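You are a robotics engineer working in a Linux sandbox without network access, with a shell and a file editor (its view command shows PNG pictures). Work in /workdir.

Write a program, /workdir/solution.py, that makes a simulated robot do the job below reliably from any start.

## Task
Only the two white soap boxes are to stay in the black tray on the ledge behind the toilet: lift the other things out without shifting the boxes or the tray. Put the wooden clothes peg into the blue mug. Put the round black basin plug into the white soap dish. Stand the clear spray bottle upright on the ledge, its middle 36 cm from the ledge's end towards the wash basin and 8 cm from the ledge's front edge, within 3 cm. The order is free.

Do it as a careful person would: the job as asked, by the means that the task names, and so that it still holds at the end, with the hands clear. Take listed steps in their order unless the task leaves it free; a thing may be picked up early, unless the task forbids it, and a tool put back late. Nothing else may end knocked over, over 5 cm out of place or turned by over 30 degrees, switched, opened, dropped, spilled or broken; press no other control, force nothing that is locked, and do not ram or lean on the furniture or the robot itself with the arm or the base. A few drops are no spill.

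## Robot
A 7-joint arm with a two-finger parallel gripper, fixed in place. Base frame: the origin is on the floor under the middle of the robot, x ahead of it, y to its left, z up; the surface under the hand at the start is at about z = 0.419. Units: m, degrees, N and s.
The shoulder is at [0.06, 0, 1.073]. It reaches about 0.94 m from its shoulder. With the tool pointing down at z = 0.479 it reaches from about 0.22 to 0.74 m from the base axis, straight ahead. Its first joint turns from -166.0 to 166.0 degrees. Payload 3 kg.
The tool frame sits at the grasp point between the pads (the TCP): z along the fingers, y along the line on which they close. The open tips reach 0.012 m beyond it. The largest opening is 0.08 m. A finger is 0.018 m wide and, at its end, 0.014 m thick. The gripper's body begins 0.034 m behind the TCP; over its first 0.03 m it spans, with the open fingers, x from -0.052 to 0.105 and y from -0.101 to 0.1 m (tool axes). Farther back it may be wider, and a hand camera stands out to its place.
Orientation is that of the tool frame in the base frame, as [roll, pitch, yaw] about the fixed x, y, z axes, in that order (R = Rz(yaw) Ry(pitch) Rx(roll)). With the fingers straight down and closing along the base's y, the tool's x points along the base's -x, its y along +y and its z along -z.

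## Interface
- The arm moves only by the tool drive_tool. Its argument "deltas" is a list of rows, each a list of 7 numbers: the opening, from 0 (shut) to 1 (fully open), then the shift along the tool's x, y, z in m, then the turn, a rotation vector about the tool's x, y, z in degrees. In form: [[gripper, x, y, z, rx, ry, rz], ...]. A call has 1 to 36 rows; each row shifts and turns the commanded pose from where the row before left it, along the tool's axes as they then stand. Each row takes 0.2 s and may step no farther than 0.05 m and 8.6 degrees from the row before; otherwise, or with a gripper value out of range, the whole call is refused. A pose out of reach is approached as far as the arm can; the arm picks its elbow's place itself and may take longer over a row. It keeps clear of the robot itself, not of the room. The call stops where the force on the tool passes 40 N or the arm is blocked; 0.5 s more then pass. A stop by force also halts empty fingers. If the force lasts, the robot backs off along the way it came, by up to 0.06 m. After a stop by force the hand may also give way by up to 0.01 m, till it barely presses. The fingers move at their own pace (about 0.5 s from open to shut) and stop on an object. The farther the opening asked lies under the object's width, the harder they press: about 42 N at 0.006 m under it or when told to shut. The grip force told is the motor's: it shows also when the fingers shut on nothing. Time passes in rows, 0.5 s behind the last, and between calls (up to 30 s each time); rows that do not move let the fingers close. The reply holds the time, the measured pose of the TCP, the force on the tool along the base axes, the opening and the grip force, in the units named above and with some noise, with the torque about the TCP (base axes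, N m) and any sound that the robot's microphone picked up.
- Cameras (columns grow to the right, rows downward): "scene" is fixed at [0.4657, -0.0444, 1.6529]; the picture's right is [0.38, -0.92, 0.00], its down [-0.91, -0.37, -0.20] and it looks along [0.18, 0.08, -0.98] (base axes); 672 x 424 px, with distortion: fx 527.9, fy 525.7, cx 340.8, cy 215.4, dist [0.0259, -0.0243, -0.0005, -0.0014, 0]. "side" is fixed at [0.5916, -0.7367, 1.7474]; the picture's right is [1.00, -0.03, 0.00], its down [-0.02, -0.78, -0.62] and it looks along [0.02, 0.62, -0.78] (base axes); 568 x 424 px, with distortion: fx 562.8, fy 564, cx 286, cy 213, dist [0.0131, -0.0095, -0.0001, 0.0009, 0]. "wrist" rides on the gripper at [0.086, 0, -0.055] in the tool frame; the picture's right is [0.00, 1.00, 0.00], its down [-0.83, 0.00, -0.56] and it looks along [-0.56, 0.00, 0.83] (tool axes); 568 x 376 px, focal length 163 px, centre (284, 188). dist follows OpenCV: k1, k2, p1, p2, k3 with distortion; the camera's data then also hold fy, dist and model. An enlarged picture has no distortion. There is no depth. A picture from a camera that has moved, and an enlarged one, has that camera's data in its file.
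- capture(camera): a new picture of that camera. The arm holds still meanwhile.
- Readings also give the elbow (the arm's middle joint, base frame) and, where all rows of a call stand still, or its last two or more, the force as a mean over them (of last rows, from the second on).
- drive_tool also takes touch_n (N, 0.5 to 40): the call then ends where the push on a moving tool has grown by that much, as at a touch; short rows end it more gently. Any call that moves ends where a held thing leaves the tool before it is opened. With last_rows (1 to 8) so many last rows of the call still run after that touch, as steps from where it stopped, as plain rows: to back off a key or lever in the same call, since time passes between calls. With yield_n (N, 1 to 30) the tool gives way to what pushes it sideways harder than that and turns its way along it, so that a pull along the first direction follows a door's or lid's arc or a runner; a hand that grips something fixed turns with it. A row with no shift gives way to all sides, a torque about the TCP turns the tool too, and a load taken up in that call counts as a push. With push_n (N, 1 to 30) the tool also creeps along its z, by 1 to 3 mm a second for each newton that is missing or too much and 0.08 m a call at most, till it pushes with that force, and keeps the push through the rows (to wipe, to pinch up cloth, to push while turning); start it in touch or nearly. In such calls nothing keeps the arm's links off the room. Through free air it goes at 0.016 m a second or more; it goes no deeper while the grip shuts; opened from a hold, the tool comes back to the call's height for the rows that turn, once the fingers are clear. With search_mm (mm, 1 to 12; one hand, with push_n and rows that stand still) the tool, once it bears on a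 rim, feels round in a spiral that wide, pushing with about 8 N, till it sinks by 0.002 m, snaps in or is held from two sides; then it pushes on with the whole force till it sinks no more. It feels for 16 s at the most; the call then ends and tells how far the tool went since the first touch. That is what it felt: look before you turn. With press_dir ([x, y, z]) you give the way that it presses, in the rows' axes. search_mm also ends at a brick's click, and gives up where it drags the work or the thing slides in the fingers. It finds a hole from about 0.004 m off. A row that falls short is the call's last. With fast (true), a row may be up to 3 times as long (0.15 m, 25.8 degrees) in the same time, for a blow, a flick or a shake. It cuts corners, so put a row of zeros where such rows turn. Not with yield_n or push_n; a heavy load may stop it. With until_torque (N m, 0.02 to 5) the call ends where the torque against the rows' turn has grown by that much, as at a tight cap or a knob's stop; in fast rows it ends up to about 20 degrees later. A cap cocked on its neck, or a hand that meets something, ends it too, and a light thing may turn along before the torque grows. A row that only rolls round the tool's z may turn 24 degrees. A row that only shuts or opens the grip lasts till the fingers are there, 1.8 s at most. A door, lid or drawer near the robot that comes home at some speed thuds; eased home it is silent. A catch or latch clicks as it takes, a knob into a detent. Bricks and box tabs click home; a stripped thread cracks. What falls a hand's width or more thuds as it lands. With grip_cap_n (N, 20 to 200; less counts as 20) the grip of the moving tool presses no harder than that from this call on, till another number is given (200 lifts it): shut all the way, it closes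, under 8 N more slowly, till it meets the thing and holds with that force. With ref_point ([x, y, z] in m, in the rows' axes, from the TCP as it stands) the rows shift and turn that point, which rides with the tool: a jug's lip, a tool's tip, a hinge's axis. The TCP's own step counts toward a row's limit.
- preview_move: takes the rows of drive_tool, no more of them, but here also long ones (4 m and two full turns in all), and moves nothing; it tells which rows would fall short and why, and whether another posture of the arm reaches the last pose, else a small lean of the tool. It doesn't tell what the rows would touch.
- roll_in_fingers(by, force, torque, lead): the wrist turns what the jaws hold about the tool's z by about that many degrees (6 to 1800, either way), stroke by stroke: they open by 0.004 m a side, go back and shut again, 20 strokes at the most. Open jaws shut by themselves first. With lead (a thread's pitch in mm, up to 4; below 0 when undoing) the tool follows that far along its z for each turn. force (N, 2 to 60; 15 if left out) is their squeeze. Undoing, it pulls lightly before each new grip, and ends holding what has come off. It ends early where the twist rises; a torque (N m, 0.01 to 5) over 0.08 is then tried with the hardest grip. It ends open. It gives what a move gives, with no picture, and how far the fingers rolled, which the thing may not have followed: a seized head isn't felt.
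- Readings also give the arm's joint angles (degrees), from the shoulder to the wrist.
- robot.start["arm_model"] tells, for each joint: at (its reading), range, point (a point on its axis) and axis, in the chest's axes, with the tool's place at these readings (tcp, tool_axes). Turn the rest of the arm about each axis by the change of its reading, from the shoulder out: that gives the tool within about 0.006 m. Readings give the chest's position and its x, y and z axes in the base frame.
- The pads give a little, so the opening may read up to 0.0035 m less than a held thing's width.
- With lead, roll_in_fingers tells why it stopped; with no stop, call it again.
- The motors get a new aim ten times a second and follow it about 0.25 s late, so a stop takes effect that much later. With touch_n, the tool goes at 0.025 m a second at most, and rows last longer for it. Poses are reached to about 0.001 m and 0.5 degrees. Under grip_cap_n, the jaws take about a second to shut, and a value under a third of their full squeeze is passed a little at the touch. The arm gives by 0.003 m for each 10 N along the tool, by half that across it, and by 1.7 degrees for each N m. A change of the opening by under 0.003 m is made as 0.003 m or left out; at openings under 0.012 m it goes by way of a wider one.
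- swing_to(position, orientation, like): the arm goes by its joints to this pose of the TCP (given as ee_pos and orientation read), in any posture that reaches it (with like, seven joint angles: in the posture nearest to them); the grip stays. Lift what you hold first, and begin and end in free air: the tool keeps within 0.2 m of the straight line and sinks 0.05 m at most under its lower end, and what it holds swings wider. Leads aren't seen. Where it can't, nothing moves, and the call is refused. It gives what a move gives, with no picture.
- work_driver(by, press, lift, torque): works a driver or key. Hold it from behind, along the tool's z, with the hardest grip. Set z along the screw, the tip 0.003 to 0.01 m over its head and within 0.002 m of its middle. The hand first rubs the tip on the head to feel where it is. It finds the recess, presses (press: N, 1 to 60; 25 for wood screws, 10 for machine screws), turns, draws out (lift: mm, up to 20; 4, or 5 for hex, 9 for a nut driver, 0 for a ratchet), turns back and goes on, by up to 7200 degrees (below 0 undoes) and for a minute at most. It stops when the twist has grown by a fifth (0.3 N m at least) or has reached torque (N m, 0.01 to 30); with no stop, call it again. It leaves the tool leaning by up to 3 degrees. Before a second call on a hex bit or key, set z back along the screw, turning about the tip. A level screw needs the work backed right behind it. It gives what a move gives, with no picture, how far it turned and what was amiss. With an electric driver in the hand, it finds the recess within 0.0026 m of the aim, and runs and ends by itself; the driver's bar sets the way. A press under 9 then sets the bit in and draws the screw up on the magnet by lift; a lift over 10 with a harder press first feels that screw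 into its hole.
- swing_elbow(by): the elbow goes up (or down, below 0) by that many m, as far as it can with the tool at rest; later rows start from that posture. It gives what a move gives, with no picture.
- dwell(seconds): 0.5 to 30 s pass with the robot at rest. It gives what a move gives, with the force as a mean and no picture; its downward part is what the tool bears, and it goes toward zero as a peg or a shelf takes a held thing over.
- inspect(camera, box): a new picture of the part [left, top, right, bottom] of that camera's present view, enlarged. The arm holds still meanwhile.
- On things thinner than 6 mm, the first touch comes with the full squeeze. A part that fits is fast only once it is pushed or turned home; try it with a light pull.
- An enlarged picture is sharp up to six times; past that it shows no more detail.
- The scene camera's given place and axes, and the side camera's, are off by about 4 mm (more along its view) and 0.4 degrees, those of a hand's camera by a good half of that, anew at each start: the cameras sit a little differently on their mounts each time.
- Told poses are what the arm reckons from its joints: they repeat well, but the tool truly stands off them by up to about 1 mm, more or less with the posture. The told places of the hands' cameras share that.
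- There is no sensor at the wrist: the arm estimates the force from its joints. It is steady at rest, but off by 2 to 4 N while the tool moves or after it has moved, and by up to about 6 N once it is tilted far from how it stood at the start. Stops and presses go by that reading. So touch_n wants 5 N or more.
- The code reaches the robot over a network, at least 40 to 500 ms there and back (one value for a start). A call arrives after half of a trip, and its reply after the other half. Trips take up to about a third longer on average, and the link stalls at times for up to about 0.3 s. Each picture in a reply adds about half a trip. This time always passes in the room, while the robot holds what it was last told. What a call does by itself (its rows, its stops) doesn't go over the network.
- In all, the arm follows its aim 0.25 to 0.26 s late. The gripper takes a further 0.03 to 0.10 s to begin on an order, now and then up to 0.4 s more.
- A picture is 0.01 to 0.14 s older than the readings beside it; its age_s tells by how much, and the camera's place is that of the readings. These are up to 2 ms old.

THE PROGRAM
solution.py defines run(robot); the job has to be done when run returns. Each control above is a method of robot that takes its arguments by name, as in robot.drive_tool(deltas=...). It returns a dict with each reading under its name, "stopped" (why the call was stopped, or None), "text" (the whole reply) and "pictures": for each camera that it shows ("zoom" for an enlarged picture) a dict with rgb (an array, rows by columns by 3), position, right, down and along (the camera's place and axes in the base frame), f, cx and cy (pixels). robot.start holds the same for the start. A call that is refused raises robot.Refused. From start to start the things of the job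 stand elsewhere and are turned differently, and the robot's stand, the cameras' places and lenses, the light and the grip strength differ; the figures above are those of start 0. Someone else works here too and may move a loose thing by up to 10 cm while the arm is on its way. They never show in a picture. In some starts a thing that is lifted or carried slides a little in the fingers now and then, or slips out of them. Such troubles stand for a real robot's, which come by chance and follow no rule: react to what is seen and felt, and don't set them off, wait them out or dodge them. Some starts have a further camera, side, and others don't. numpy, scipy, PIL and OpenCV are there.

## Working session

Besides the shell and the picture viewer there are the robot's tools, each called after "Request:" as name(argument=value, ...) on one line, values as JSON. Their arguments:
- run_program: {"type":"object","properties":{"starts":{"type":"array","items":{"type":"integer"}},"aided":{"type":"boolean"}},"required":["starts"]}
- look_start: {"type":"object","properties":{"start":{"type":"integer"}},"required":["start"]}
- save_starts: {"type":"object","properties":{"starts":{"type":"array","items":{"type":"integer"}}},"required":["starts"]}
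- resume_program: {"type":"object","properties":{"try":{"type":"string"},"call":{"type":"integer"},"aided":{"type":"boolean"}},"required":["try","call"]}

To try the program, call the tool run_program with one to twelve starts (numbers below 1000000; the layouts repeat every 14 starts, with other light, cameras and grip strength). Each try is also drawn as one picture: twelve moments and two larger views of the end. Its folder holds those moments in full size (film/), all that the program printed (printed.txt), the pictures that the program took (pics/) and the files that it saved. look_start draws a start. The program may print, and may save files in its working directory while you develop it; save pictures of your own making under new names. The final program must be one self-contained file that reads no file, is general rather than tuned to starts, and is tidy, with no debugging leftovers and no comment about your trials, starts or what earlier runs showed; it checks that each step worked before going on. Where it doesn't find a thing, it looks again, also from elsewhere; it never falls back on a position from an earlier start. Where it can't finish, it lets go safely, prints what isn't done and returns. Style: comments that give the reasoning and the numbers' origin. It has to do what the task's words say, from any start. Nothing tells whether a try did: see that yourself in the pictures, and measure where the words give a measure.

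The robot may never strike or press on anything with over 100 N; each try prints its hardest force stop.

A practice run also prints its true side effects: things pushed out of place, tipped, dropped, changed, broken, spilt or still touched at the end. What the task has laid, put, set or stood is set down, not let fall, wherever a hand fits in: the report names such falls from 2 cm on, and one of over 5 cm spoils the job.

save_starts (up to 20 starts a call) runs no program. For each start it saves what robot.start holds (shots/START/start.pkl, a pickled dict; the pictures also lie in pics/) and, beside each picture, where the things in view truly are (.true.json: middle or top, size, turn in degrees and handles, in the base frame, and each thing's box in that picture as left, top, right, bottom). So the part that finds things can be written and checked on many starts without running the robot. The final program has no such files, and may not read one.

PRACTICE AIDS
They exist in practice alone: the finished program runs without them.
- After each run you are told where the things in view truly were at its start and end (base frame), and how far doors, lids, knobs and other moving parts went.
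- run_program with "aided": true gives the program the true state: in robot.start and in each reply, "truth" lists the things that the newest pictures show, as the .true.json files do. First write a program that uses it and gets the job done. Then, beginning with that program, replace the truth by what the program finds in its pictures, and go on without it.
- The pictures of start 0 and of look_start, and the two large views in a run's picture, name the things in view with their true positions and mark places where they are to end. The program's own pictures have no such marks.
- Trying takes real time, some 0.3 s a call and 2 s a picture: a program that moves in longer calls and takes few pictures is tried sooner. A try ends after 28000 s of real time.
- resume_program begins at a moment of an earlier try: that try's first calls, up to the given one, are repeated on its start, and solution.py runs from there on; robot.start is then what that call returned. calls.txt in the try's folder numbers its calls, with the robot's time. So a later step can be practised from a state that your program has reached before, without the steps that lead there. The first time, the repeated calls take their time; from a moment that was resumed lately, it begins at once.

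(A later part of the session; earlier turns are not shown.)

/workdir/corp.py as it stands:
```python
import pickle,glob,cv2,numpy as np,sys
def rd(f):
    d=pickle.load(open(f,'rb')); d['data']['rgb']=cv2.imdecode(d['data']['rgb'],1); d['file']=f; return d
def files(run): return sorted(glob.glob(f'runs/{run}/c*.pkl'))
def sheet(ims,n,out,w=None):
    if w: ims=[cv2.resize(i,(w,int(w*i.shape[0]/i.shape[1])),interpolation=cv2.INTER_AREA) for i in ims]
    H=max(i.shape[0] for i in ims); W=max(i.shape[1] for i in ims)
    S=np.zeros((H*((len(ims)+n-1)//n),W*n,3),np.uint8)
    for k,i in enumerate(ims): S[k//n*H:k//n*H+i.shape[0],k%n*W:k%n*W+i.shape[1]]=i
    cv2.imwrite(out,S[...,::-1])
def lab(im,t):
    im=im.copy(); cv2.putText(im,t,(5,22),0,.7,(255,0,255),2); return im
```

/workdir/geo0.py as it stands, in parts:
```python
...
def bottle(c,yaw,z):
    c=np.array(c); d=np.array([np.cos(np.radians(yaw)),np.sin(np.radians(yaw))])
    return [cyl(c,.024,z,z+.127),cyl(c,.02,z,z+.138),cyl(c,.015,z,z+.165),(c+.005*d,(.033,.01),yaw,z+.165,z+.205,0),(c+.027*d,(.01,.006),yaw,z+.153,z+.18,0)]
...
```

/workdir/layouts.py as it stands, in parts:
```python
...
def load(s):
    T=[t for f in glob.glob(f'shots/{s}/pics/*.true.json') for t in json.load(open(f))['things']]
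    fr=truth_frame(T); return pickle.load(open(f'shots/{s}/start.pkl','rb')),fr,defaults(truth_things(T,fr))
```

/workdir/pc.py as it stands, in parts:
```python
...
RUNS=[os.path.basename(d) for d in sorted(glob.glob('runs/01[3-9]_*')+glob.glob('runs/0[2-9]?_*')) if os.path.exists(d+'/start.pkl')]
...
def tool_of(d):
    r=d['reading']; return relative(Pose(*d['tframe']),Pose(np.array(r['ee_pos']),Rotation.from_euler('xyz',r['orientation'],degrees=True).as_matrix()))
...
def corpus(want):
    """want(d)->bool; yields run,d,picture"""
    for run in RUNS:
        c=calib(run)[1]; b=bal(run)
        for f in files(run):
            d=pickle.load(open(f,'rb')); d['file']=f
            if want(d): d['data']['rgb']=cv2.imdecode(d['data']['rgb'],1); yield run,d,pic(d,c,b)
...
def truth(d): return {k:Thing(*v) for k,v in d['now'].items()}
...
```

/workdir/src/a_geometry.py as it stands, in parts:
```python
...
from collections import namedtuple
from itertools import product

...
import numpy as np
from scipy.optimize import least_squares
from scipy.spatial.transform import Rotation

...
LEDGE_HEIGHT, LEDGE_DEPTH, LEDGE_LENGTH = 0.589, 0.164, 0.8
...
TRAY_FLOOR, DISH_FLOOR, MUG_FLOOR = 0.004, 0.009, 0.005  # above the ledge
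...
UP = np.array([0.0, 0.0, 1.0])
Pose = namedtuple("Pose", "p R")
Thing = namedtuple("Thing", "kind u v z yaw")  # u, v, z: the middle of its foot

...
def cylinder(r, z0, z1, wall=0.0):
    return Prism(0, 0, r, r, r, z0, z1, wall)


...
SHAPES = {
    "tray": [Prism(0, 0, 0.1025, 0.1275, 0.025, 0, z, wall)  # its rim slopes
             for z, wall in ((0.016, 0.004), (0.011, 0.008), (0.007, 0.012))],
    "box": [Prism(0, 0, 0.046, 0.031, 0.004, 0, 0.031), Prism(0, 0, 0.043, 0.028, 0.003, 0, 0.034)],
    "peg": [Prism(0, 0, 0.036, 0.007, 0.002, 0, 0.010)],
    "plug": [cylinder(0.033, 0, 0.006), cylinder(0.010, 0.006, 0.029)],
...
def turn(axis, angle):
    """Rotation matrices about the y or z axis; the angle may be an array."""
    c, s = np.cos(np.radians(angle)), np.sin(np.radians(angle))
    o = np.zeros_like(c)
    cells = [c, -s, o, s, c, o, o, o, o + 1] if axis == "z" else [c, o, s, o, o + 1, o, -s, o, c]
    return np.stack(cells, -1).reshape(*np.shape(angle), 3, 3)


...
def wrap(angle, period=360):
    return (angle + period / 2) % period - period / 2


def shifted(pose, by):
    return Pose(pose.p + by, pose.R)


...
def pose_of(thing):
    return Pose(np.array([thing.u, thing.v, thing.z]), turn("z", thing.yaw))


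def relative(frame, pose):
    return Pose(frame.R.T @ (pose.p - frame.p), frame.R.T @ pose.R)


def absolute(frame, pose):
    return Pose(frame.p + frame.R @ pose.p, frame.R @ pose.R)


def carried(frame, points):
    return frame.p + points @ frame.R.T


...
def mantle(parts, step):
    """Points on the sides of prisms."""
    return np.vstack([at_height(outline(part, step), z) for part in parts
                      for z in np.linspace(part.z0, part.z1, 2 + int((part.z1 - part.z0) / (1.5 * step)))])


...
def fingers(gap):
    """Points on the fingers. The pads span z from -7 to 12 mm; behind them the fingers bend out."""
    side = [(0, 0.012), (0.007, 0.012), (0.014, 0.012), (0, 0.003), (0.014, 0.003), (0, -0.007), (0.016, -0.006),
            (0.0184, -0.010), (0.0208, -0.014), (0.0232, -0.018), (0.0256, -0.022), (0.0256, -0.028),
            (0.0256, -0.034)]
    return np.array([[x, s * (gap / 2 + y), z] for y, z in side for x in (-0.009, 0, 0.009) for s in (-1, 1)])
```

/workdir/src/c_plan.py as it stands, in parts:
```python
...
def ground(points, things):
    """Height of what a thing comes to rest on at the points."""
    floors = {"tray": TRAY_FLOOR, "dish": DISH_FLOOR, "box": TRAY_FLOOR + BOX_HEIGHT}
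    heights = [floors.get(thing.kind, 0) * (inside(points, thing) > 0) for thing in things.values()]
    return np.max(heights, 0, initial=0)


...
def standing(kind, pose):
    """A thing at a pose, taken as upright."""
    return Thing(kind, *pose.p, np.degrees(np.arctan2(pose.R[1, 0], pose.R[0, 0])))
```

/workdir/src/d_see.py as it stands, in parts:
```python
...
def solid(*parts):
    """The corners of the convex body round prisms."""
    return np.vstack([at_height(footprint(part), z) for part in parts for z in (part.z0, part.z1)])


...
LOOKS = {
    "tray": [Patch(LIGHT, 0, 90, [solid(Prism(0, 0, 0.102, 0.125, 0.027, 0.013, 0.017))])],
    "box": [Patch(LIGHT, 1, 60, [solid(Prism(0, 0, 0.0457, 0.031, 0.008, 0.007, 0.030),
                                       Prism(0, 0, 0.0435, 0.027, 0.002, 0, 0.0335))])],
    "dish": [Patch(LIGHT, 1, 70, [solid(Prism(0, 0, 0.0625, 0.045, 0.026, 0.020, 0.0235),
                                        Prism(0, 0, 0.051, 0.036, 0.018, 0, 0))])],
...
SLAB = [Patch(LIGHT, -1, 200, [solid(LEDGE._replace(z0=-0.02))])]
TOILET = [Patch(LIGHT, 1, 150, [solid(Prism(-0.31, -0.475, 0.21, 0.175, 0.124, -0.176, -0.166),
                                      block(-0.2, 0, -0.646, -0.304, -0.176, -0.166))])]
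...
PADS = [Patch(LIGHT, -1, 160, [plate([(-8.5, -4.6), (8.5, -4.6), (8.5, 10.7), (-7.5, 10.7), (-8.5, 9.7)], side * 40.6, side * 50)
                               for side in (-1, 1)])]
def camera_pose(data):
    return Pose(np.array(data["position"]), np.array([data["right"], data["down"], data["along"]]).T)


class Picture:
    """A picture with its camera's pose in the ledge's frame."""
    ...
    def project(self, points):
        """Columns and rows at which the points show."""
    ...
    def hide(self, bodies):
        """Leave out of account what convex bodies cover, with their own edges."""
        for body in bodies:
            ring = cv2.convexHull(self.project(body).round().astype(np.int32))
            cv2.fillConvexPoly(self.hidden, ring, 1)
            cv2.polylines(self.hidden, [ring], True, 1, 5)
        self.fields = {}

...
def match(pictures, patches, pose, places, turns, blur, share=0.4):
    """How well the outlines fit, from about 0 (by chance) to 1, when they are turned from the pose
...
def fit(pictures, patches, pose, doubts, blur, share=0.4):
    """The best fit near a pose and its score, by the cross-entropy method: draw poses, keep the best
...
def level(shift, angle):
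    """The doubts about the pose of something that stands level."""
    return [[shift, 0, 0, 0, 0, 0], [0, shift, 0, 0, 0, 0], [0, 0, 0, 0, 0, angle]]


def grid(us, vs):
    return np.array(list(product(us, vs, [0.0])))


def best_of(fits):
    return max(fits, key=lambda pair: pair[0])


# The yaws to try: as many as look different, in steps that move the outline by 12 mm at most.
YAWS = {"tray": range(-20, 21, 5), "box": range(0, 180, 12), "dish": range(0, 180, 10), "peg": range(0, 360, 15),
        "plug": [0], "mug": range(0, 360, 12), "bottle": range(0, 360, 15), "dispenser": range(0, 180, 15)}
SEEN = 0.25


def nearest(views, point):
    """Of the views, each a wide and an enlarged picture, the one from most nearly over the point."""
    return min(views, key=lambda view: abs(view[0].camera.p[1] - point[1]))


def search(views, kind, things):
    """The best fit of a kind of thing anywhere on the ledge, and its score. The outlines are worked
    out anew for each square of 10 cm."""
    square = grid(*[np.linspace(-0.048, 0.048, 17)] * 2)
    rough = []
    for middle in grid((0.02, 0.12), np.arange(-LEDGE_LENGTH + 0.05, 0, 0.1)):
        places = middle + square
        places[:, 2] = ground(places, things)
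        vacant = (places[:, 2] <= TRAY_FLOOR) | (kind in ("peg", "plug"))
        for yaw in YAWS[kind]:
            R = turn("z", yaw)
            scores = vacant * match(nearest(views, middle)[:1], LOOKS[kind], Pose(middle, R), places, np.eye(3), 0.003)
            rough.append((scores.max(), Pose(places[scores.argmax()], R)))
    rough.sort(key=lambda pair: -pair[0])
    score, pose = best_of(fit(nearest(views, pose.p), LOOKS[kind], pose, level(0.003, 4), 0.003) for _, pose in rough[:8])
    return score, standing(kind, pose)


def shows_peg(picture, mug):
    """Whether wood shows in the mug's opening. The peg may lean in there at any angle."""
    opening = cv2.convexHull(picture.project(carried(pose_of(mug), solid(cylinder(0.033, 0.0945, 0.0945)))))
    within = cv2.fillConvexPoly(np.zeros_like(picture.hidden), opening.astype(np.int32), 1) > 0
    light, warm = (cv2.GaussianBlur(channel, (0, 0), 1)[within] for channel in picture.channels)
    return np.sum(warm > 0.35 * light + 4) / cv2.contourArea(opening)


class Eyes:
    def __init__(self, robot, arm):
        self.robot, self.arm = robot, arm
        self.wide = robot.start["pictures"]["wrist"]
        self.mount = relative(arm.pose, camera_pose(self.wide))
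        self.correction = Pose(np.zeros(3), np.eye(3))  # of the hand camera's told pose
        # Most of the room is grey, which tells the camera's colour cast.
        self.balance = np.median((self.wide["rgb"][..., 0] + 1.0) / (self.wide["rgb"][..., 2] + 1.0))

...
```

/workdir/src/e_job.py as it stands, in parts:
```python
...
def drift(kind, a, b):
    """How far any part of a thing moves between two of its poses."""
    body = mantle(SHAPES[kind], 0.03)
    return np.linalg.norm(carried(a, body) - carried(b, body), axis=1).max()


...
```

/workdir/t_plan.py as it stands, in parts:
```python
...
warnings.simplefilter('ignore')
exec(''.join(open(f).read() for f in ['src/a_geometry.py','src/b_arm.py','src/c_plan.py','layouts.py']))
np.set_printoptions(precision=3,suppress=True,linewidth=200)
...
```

```bash
cd /workdir && cat > t9.py <<'EOF'
# tracking: true score vs. score when the thing is really elsewhere
from pc import *
import pc,sys
pc.RUNS[:]=RUNS[int(sys.argv[1])::2]
rng=np.random.default_rng(0); R={}
for run,d,p in corpus(lambda d:d['tag'].startswith('track')):
    k=d['tag'][6:]; t=truth(d)[k]
    def go(t0):
        s,f=fit([p],LOOKS[k],pose_of(t0),level(.003,3),.002); f=standing(k,f); return s,1000*np.hypot(f.u-t0.u,f.v-t0.v),abs(wrap(f.yaw-t0.yaw)),1000*np.hypot(f.u-t.u,f.v-t.v)
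    a=rng.uniform(0,7); r=rng.uniform(.015,.04)
    R.setdefault(k,[]).append([*go(t),*go(t._replace(u=t.u+r*np.cos(a),v=t.v+r*np.sin(a),yaw=t.yaw+rng.normal()*8))])
pickle.dump(R,open('v/r%s.pkl'%sys.argv[1],'wb'))
EOF
(python3 t9.py 0 & python3 t9.py 1; wait); python3 - <<'EOF'
import pickle,numpy as np
np.set_printoptions(precision=2,suppress=True,linewidth=200)
A,B=[pickle.load(open(f'/workdir/v/r{i}.pkl','rb')) for i in (0,1)]
for k in A:
    r=np.array(A[k]+B[k]); print(k,len(r),'true score',np.percentile(r[:,0],[0,5,50]),'shift',np.percentile(r[:,1],[50,95,100]),'yaw',np.percentile(r[:,2],[50,95,100]))
    m=r[:,5]<8; print('    false (shift<8):',m.sum(),np.sort(r[m,4])[::-1][:8])
EOF
```

```text
peg 79 true score [0.46 0.7  0.77] shift [1.29 2.8  4.82] yaw [0.13 0.62 0.69]
    false (shift<8): 17 [0.44 0.42 0.42 0.42 0.42 0.42 0.41 0.41]
mug 18 true score [0.42 0.43 0.6 ] shift [1.86 3.05 3.68] yaw [1.44 4.16 5.22]
    false (shift<8): 4 [0.12 0.04 0.02 0.02]
plug 70 true score [0.25 0.33 0.48] shift [2.64 3.87 4.3 ] yaw [ 1.66 12.95 20.73]
    false (shift<8): 18 [0.17 0.15 0.12 0.12 0.12 0.12 0.11 0.11]
dish 20 true score [0.32 0.42 0.5 ] shift [1.86 3.85 4.54] yaw [0.21 0.93 3.51]
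    false (shift<8): 7 [0.27 0.19 0.18 0.16 0.15 0.13 0.05]
bottle 70 true score [0.22 0.29 0.38] shift [1.63 3.97 5.55] yaw [1.24 3.75 4.85]
    false (shift<8): 11 [0.14 0.13 0.12 0.1  0.07 0.07 0.07 0.06]
```

```bash
cd /workdir && cat > t9.py <<'EOF'
# tracking: true score vs. score when the thing is really elsewhere
from pc import *
import pc,sys
pc.RUNS[:]=RUNS[int(sys.argv[1])::2]
rng=np.random.default_rng(0); R={}
for run,d,p in corpus(lambda d:d['tag'].startswith('track')):
    k=d['tag'][6:]; t=truth(d)[k]
    def go(t0):
        pose=pose_of(t0)
        places = pose.p + grid(*[np.linspace(-0.036, 0.036, 25)] * 2)
        best = places[match([p], LOOKS[k], pose, places, np.eye(3), 0.003).argmax()]
        near, far = (fit([p], LOOKS[k], Pose(x, pose.R), level(.003, 4), .002) for x in (pose.p, best))
        s,f=far if far[0]>1.2*near[0] else near
        f=standing(k,f); return s,1000*np.hypot(f.u-t0.u,f.v-t0.v),far[0]/max(near[0],.01),1000*np.hypot(f.u-t.u,f.v-t.v)
    a=rng.uniform(0,7); r=rng.uniform(.015,.04)
    R.setdefault(k,[]).append([*go(t),*go(t._replace(u=t.u+r*np.cos(a),v=t.v+r*np.sin(a),yaw=t.yaw+rng.normal()*8))])
    if R[k][-1][0]<{'peg':.6}.get(k,.25): print(d['file'],k,np.array(R[k][-1]))
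pickle.dump(R,open('v/r%s.pkl'%sys.argv[1],'wb'))
EOF
(python3 t9.py 0 & python3 t9.py 1; wait); python3 - <<'EOF'
import pickle,numpy as np
np.set_printoptions(precision=2,suppress=True,linewidth=200)
A,B=[pickle.load(open(f'/workdir/v/r{i}.pkl','rb')) for i in (0,1)]
for k in A:
    r=np.array(A[k]+B[k]); print(k,len(r),'true score',np.percentile(r[:,0],[0,5,50]),'shift',np.percentile(r[:,1],[50,95,100]),'ratio',np.percentile(r[:,2],[50,95,100]))
    m=r[:,5]<8; print('    false (shift<8):',m.sum(),np.sort(r[m,4])[::-1][:8])
EOF
```

```text
runs/013_start36/c207.pkl bottle [ 0.22  5.56  1.    5.56  0.22 43.27  2.95  5.56]
runs/013_start36/c209.pkl bottle [ 0.24  4.86  1.    4.86  0.24 13.21  1.    5.07]
runs/013_start41/c027.pkl peg [ 0.56  2.76  1.    2.76  0.42  7.02  0.64 33.61]
runs/013_start41/c029.pkl peg [ 0.46  2.49  0.99  2.49  0.46 18.92  1.    2.55]
runs/013_start41/c031.pkl peg [ 0.48  1.85  1.    1.85  0.46 19.7   1.03  1.62]
peg 79 true score [0.46 0.7  0.77] shift [1.29 2.78 4.83] ratio [1. 1. 1.]
    false (shift<8): 1 [0.42]
mug 18 true score [0.42 0.43 0.6 ] shift [1.86 3.05 3.67] ratio [1. 1. 1.]
    false (shift<8): 0 []
plug 70 true score [0.26 0.32 0.48] shift [2.65 3.88 4.28] ratio [1.   1.01 1.04]
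    false (shift<8): 1 [0.17]
dish 20 true score [0.32 0.42 0.5 ] shift [1.87 3.85 4.53] ratio [1.   1.01 1.02]
    false (shift<8): 0 []
bottle 70 true score [0.22 0.29 0.38] shift [1.65 3.97 5.56] ratio [1.   1.   1.02]
    false (shift<8): 0 []
```

```bash
cd /workdir && python3 - <<'EOF'
import re
s=open('src/d_see.py').read()
a=s.index('# The yaws to try')
s=s[:a]+'''# The yaws to try: as many as look different, in steps that move the outline by 12 mm at most.
YAWS = {"tray": range(-20, 21, 5), "box": range(0, 180, 12), "dish": range(0, 180, 10), "peg": range(0, 360, 15),
        "plug": [0], "mug": range(0, 360, 12), "bottle": range(0, 360, 15), "dispenser": range(0, 180, 15)}

# What stands on the ledge, in the order of the search: a thing before those that it may hide or bear.
NAMES = ("tray", "mug", "dispenser", "bottle", "dish", "box", "other box", "plug", "peg")

# The least scores that count. Seen from above, a whole outline scores 0.4 or more. One that the
# fingers or the arm partly hide scores half of that, but it is sought in far fewer places.
FOUND, GLIMPSED = 0.35, 0.15


def spot_ledge(shots):
    """The ledge's frame in the base's to within 2 cm, and its score. It is sought at all headings,
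    wherever the robot would stand before it and could reach it."""
    pictures = [Picture(data, camera_pose(data)) for data in shots]
    stands = grid(np.arange(-0.85, -0.45, 0.015), np.arange(-0.65, 0.15, 0.02))
    rough = []
    for yaw in range(-90, 91, 3):
        R = turn("z", yaw)
        places = LEDGE_HEIGHT * UP - stands @ R.T
        scores = match(pictures, SLAB + TOILET, Pose(places.mean(0), R), places, np.eye(3), 0.012, len(shots))
        rough.append((scores.max(), Pose(places[scores.argmax()], R)))
    rough.sort(key=lambda pair: -pair[0])
    return best_of(fit(pictures, SLAB + TOILET, pose, level(0.015, 2), 0.016, len(shots)) for _, pose in rough[:5])


def true_ledge(views):
    """The ledge's pose in its rough frame, from views from above, and its score."""
    _, pose = fit([picture for view in views for picture in view], SLAB + TOILET, ORIGIN, level(0.012, 1.5), 0.012)
    return fit([enlarged for _, enlarged in views], SLAB, pose, level(0.003, 0.4), 0.004)


def nearest(views, point):
    """Of the views, each a wide and an enlarged picture, the one from most nearly over the point."""
    return min(views, key=lambda view: abs(view[0].camera.p[1] - point[1]))


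def search(views, kind, things):
    """The best fit of a kind of thing anywhere on the ledge, and its score. The outlines are worked
    out anew for each square of 10 cm."""
    square = grid(*[np.linspace(-0.048, 0.048, 17)] * 2)
    rough = []
    for middle in grid((0.02, 0.12), np.arange(-LEDGE_LENGTH + 0.05, 0, 0.1)):
        places = middle + square
        places[:, 2] = ground(places, things)
        vacant = (places[:, 2] <= TRAY_FLOOR) | (kind in ("peg", "plug"))
        for yaw in YAWS[kind]:
            R = turn("z", yaw)
            scores = vacant * match(nearest(views, middle)[:1], LOOKS[kind], Pose(middle, R), places, np.eye(3), 0.003)
            rough.append((scores.max(), Pose(places[scores.argmax()], R)))
    rough.sort(key=lambda pair: -pair[0])
    score, pose = best_of(fit(nearest(views, pose.p), LOOKS[kind], pose, level(0.003, 4), 0.003) for _, pose in rough[:8])
    return score, standing(kind, pose)


def peg_shows_in(mug, picture):
    """Whether wood shows in the mug's opening. The peg may lean in there at any angle, and covers
    7 % of the opening or more; the mug's white inside has none of its colour."""
    opening = cv2.convexHull(picture.project(carried(pose_of(mug), solid(cylinder(0.033, 0.0945, 0.0945)))))
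    within = cv2.fillConvexPoly(np.zeros_like(picture.hidden), opening.astype(np.int32), 1) > 0
    light, warm = (cv2.GaussianBlur(channel, (0, 0), 1)[within] for channel in picture.channels)
    return np.sum(warm > 0.35 * light + 4) > 0.02 * cv2.contourArea(opening)


def find_things(views):
    """All that can be made out on the ledge, by name."""
    things = {}
    for name in NAMES:
        kind, mug = name.split()[-1], things.get("mug")
        if kind == "peg" and mug and peg_shows_in(mug, nearest(views, pose_of(mug).p)[1]):
            things[name] = Thing(kind, mug.u, mug.v, MUG_FLOOR, 0.0)
            continue
        score, thing = search(views, kind, things)
        if score > FOUND:
            things[name] = thing
            if kind in ("mug", "dispenser", "bottle"):  # they are tall and stand before others
                for picture in chain(*views):
                    picture.hide([carried(pose_of(thing), body) for patch in LOOKS[kind] for body in patch.bodies])
    return things


def around(kind, pose, margin):
    """Points that take in a thing at a pose, with a margin."""
    return (carried(pose, mantle(SHAPES[kind], 0.03))[:, None] + margin * np.vstack([np.eye(3), -np.eye(3)])).reshape(-1, 3)


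def near_by(picture, thing):
    """Fit a standing thing where it was and at the likeliest place nearby: after a shift, some of
    its edges would still fit the old place."""
    pose, patches = pose_of(thing), LOOKS[thing.kind]
    places = pose.p + grid(*[np.linspace(-0.036, 0.036, 25)] * 2)
    likeliest = places[match([picture], patches, pose, places, np.eye(3), 0.003).argmax()]
    return best_of(fit([picture], patches, Pose(p, pose.R), level(0.003, 4), 0.002) for p in (pose.p, likeliest))


def in_hand(picture, name, pose, tool):
    """Fit a held thing near the pose that it should have. The bottle slides down between the pads;
    the peg swings about the line on which they close."""
    if name == "bottle":
        starts = [shifted(pose, -by * UP) for by in (0, 0.008, 0.016, 0.024)]
        doubts = level(0.002, 3) + [[0, 0, 0.004, 0, 0, 0]]
        return best_of(fit([picture], LOOKS[name], start, doubts, 0.002) for start in starts)
    fits, swing = [], 8 * tool.R[:, 1]
    for by in (0, -20, 20, -40, 40):
        start = absolute(Pose(tool.p, tool.R @ turn("y", by)), relative(tool, pose))
        doubts = [*0.002 * np.eye(6)[:3], np.r_[0, 0, 0, 3 * start.R[:, 2]],
                  np.r_[np.cross(np.radians(swing), start.p - tool.p), swing]]
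        fits.append(fit([picture], LOOKS[name], start, doubts, 0.002))
    return best_of(fits)


class Eyes:
    """The hand's camera. What it finds is given in the arm's frame; None stands for 'not seen'."""

    def __init__(self, robot, arm):
        self.robot, self.arm = robot, arm
        self.wide = robot.start["pictures"]["wrist"]
        self.mount = relative(arm.pose, camera_pose(self.wide))
        self.correction = ORIGIN  # of the camera's told pose, in its own axes
        # Most of the room is grey, which tells the camera's colour cast.
        self.balance = np.median((self.wide["rgb"][..., 0] + 1.0) / (self.wide["rgb"][..., 2] + 1.0))

    def take(self, points=None):
        """A picture, enlarged to the points if any are given."""
        if points is None:
            data = self.robot.capture(camera="wrist")["pictures"]["wrist"]
        else:
            size = np.array(self.wide["rgb"].shape[1::-1])
            pixels = np.clip(Picture(self.wide, absolute(self.arm.pose, self.mount)).project(points), 0, size)
            low, high = pixels.min(0), pixels.max(0)
            half = size / 2 * np.clip(((high - low) / size).max(), 1 / 6, 1)  # it is sharp up to six times
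            middle = np.clip((low + high) / 2, half, size - half)
            box = np.r_[middle - half, middle + half].round().astype(int).tolist()
            data = self.robot.inspect(camera="wrist", box=box)["pictures"]["zoom"]
        return Picture(data, absolute(relative(self.arm.frame, camera_pose(data)), self.correction), self.balance)

    def calibrate(self):
        """The camera sits some mm off its told place. The pads of the open fingers tell how far."""
        tool = self.arm.pose
        picture = self.take(carried(tool, fingers(0.09)))
        camera = picture.camera
        score, seen = fit([picture], PADS, tool, [*0.003 * np.eye(6)[:3], np.r_[0, 0, 0, 0.3 * camera.R[:, 2]]], 0.0016)
        if score > FOUND:
            self.correction = absolute(self.correction, relative(camera, absolute(tool, relative(seen, camera))))
        return score > FOUND

    def track(self, thing):
        """A standing thing, if it is at or near its old place."""
        score, pose = near_by(self.take(around(thing.kind, pose_of(thing), 0.025)), thing)
        return standing(thing.kind, pose) if score > GLIMPSED else None

    def seek(self, kind, others):
        """A thing that may now stand anywhere in view."""
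        score, thing = search([[self.take()]], kind, others)
        return self.track(thing) if score > GLIMPSED else None

    def hold(self, name, held):
        """The pose in the tool's frame of the held peg or bottle."""
        tool = self.arm.pose
        pose = absolute(tool, held)
        score, pose = in_hand(self.take(around(name, pose, 0.018)), name, pose, tool)
        return relative(tool, pose) if score > GLIMPSED else None
'''
open('src/d_see.py','w').write(s)
s=open('src/a_geometry.py').read()
s=s.replace('from itertools import product','from itertools import chain, product').replace('from scipy.optimize import least_squares\n','')
s=s.replace('Thing = namedtuple("Thing"','ORIGIN = Pose(np.zeros(3), np.eye(3))\nThing = namedtuple("Thing"')
open('src/a_geometry.py','w').write(s)
for f in ('b_arm','c_plan','e_job'):
    s=open(f'src/{f}.py').read().replace('Pose(np.zeros(3), np.eye(3))','ORIGIN'); open(f'src/{f}.py','w').write(s)
EOF
grep -n least_squares src/*.py
cat > t7.py <<'EOF'
from pc import *
import pc,sys
pc.RUNS[:]=RUNS[int(sys.argv[1])::2]
NAMES={'peg':'clothes peg','plug':'basin plug','bottle':'plain spray bottle'}
rng=np.random.default_rng(0); last=None; rows={}
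for run,d,p in corpus(lambda d:d['tag'] in ('hold peg','hold bottle')):
    k=d['tag'][5:]; tool=tool_of(d)
    if last!=(run,k): held=Pose(*d['extra']); held=shifted(held,rng.normal(size=3)*.001); first=True; last=(run,k)
    s,h=in_hand(p,k,absolute(tool,held),tool); h=relative(tool,h); dr=drift(k,held,h)
    off=absolute(tool,held)
    off=shifted(off,rng.uniform(0,.025)*UP) if k=='bottle' else absolute(Pose(tool.p,tool.R@turn('y',rng.uniform(-45,45))),held)
    s2,h2=in_hand(p,k,off,tool); d2=drift(k,h,relative(tool,h2))
    t=[t for t in d['T'] if t['name']==NAMES[k]]; e=np.zeros(3)
    if t:
        c=relative(Pose(*d['tframe']),Pose(np.array(t[0]['centre']),np.eye(3))).p
        e=1000*(carried(absolute(tool,h),np.array({'peg':[0,-.004,.005],'plug':[0,0,.015],'bottle':[0,0,.082]}[k]))-c)
    rows.setdefault((k,run),[]).append([s,1000*dr*(not first),*e,1000*d2,int(d['file'][-7:-4])])
    if first or dr>.004: held=h
    first=False
for (k,run),r in sorted(rows.items()):
    r=np.array(r); print(k,run[-2:],len(r),'score %.2f/%.2f'%(r[:,0].min(),np.median(r[:,0])),'err',np.median(r[:,2:5],0).round(1),np.abs(r[:,2:5]).max(0).round(1),'drift med %.1f'%np.median(r[:,1]),[(int(x[6]),round(float(x[1]))) for x in r if x[1]>4],'recover max %.1f'%r[:,5].max())
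EOF
(python3 t7.py 0 > v/o0 & python3 t7.py 1 > v/o1; wait); sort v/o0 v/o1
```

```text
bottle 29 28 score 0.35/0.38 err [0.5 0.4 0.8] [1.4 1.4 1.4] drift med 1.4 [] recover max 1.7
bottle 32 28 score 0.34/0.38 err [ 0.9 -1.   0.3] [2.5 1.4 1.1] drift med 0.9 [] recover max 2.1
bottle 33 28 score 0.34/0.37 err [ 0.8  0.5 -1.1] [1.7 1.3 1.7] drift med 0.7 [] recover max 1.0
bottle 34 28 score 0.27/0.31 err [ 0.5 -0.9  0.6] [1.3 1.3 1.9] drift med 1.0 [(251, 5), (263, 4)] recover max 9.0
bottle 35 29 score 0.35/0.45 err [ 0.6 -0.1 -0.2] [1.3 0.7 1.7] drift med 0.9 [(217, 9)] recover max 0.3
bottle 36 29 score 0.34/0.41 err [ 1.2 -0.4  1.7] [2.2 1.1 2.2] drift med 3.3 [] recover max 2.2
bottle 37 28 score 0.28/0.32 err [ 0.5 -0.4  0. ] [1.5 0.8 0.7] drift med 1.1 [] recover max 3.1
bottle 38 28 score 0.36/0.38 err [1.5 0.5 0.5] [2.6 1.3 1.1] drift med 2.4 [] recover max 0.9
bottle 39 28 score 0.35/0.38 err [ 0.4 -0.7  0.7] [1.1 1.4 1.5] drift med 1.0 [] recover max 2.6
bottle 41 28 score 0.24/0.31 err [ 0.  -1.3 -0.8] [0.7 1.7 1.4] drift med 1.2 [] recover max 2.1
peg 29 16 score 0.31/0.69 err [ 0.1  0.5 -1.6] [16.6  2.8  2.2] drift med 1.6 [(58, 5), (86, 4), (96, 39)] recover max 4.0
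peg 32 16 score 0.35/0.69 err [ 1.2 -1.   0.9] [ 4.   2.8 23. ] drift med 1.7 [(96, 5), (104, 5), (113, 36)] recover max 4.6
peg 33 18 score 0.43/0.69 err [0.2 0.8 0.1] [ 6.1  3.  20.3] drift med 1.6 [(51, 6), (75, 4), (83, 4), (105, 23)] recover max 18.0
peg 34 18 score 0.32/0.71 err [ 0.3 -0.8 -0.7] [10.3  4.2  4.8] drift med 1.3 [(81, 5), (103, 33)] recover max 17.9
peg 35 16 score 0.39/0.69 err [1.1 0.  0.2] [ 3.2  1.9 18.2] drift med 1.2 [(66, 7), (78, 5), (96, 33)] recover max 5.3
peg 36 18 score 0.30/0.71 err [ 1.1 -1.3  0.6] [7.5 3.8 2.6] drift med 1.2 [(78, 7), (94, 8), (104, 35)] recover max 36.6
peg 37 16 score 0.36/0.68 err [ 0.2  1.  -0.2] [ 4.6  3.2 20.4] drift med 2.2 [(84, 5), (97, 30)] recover max 33.9
peg 38 16 score 0.32/0.73 err [ 1.5 -0.3  0.2] [10.9  4.6  3.6] drift med 1.7 [(74, 5), (96, 37)] recover max 4.4
peg 39 17 score 0.33/0.71 err [ 0.5 -0.1 -1.1] [6.1 1.9 6.8] drift med 1.3 [(101, 34)] recover max 3.6
peg 41 15 score 0.36/0.68 err [-0.9  0.9 -1.7] [ 3.3  3.2 19.8] drift med 1.4 [(125, 41)] recover max 8.0
```

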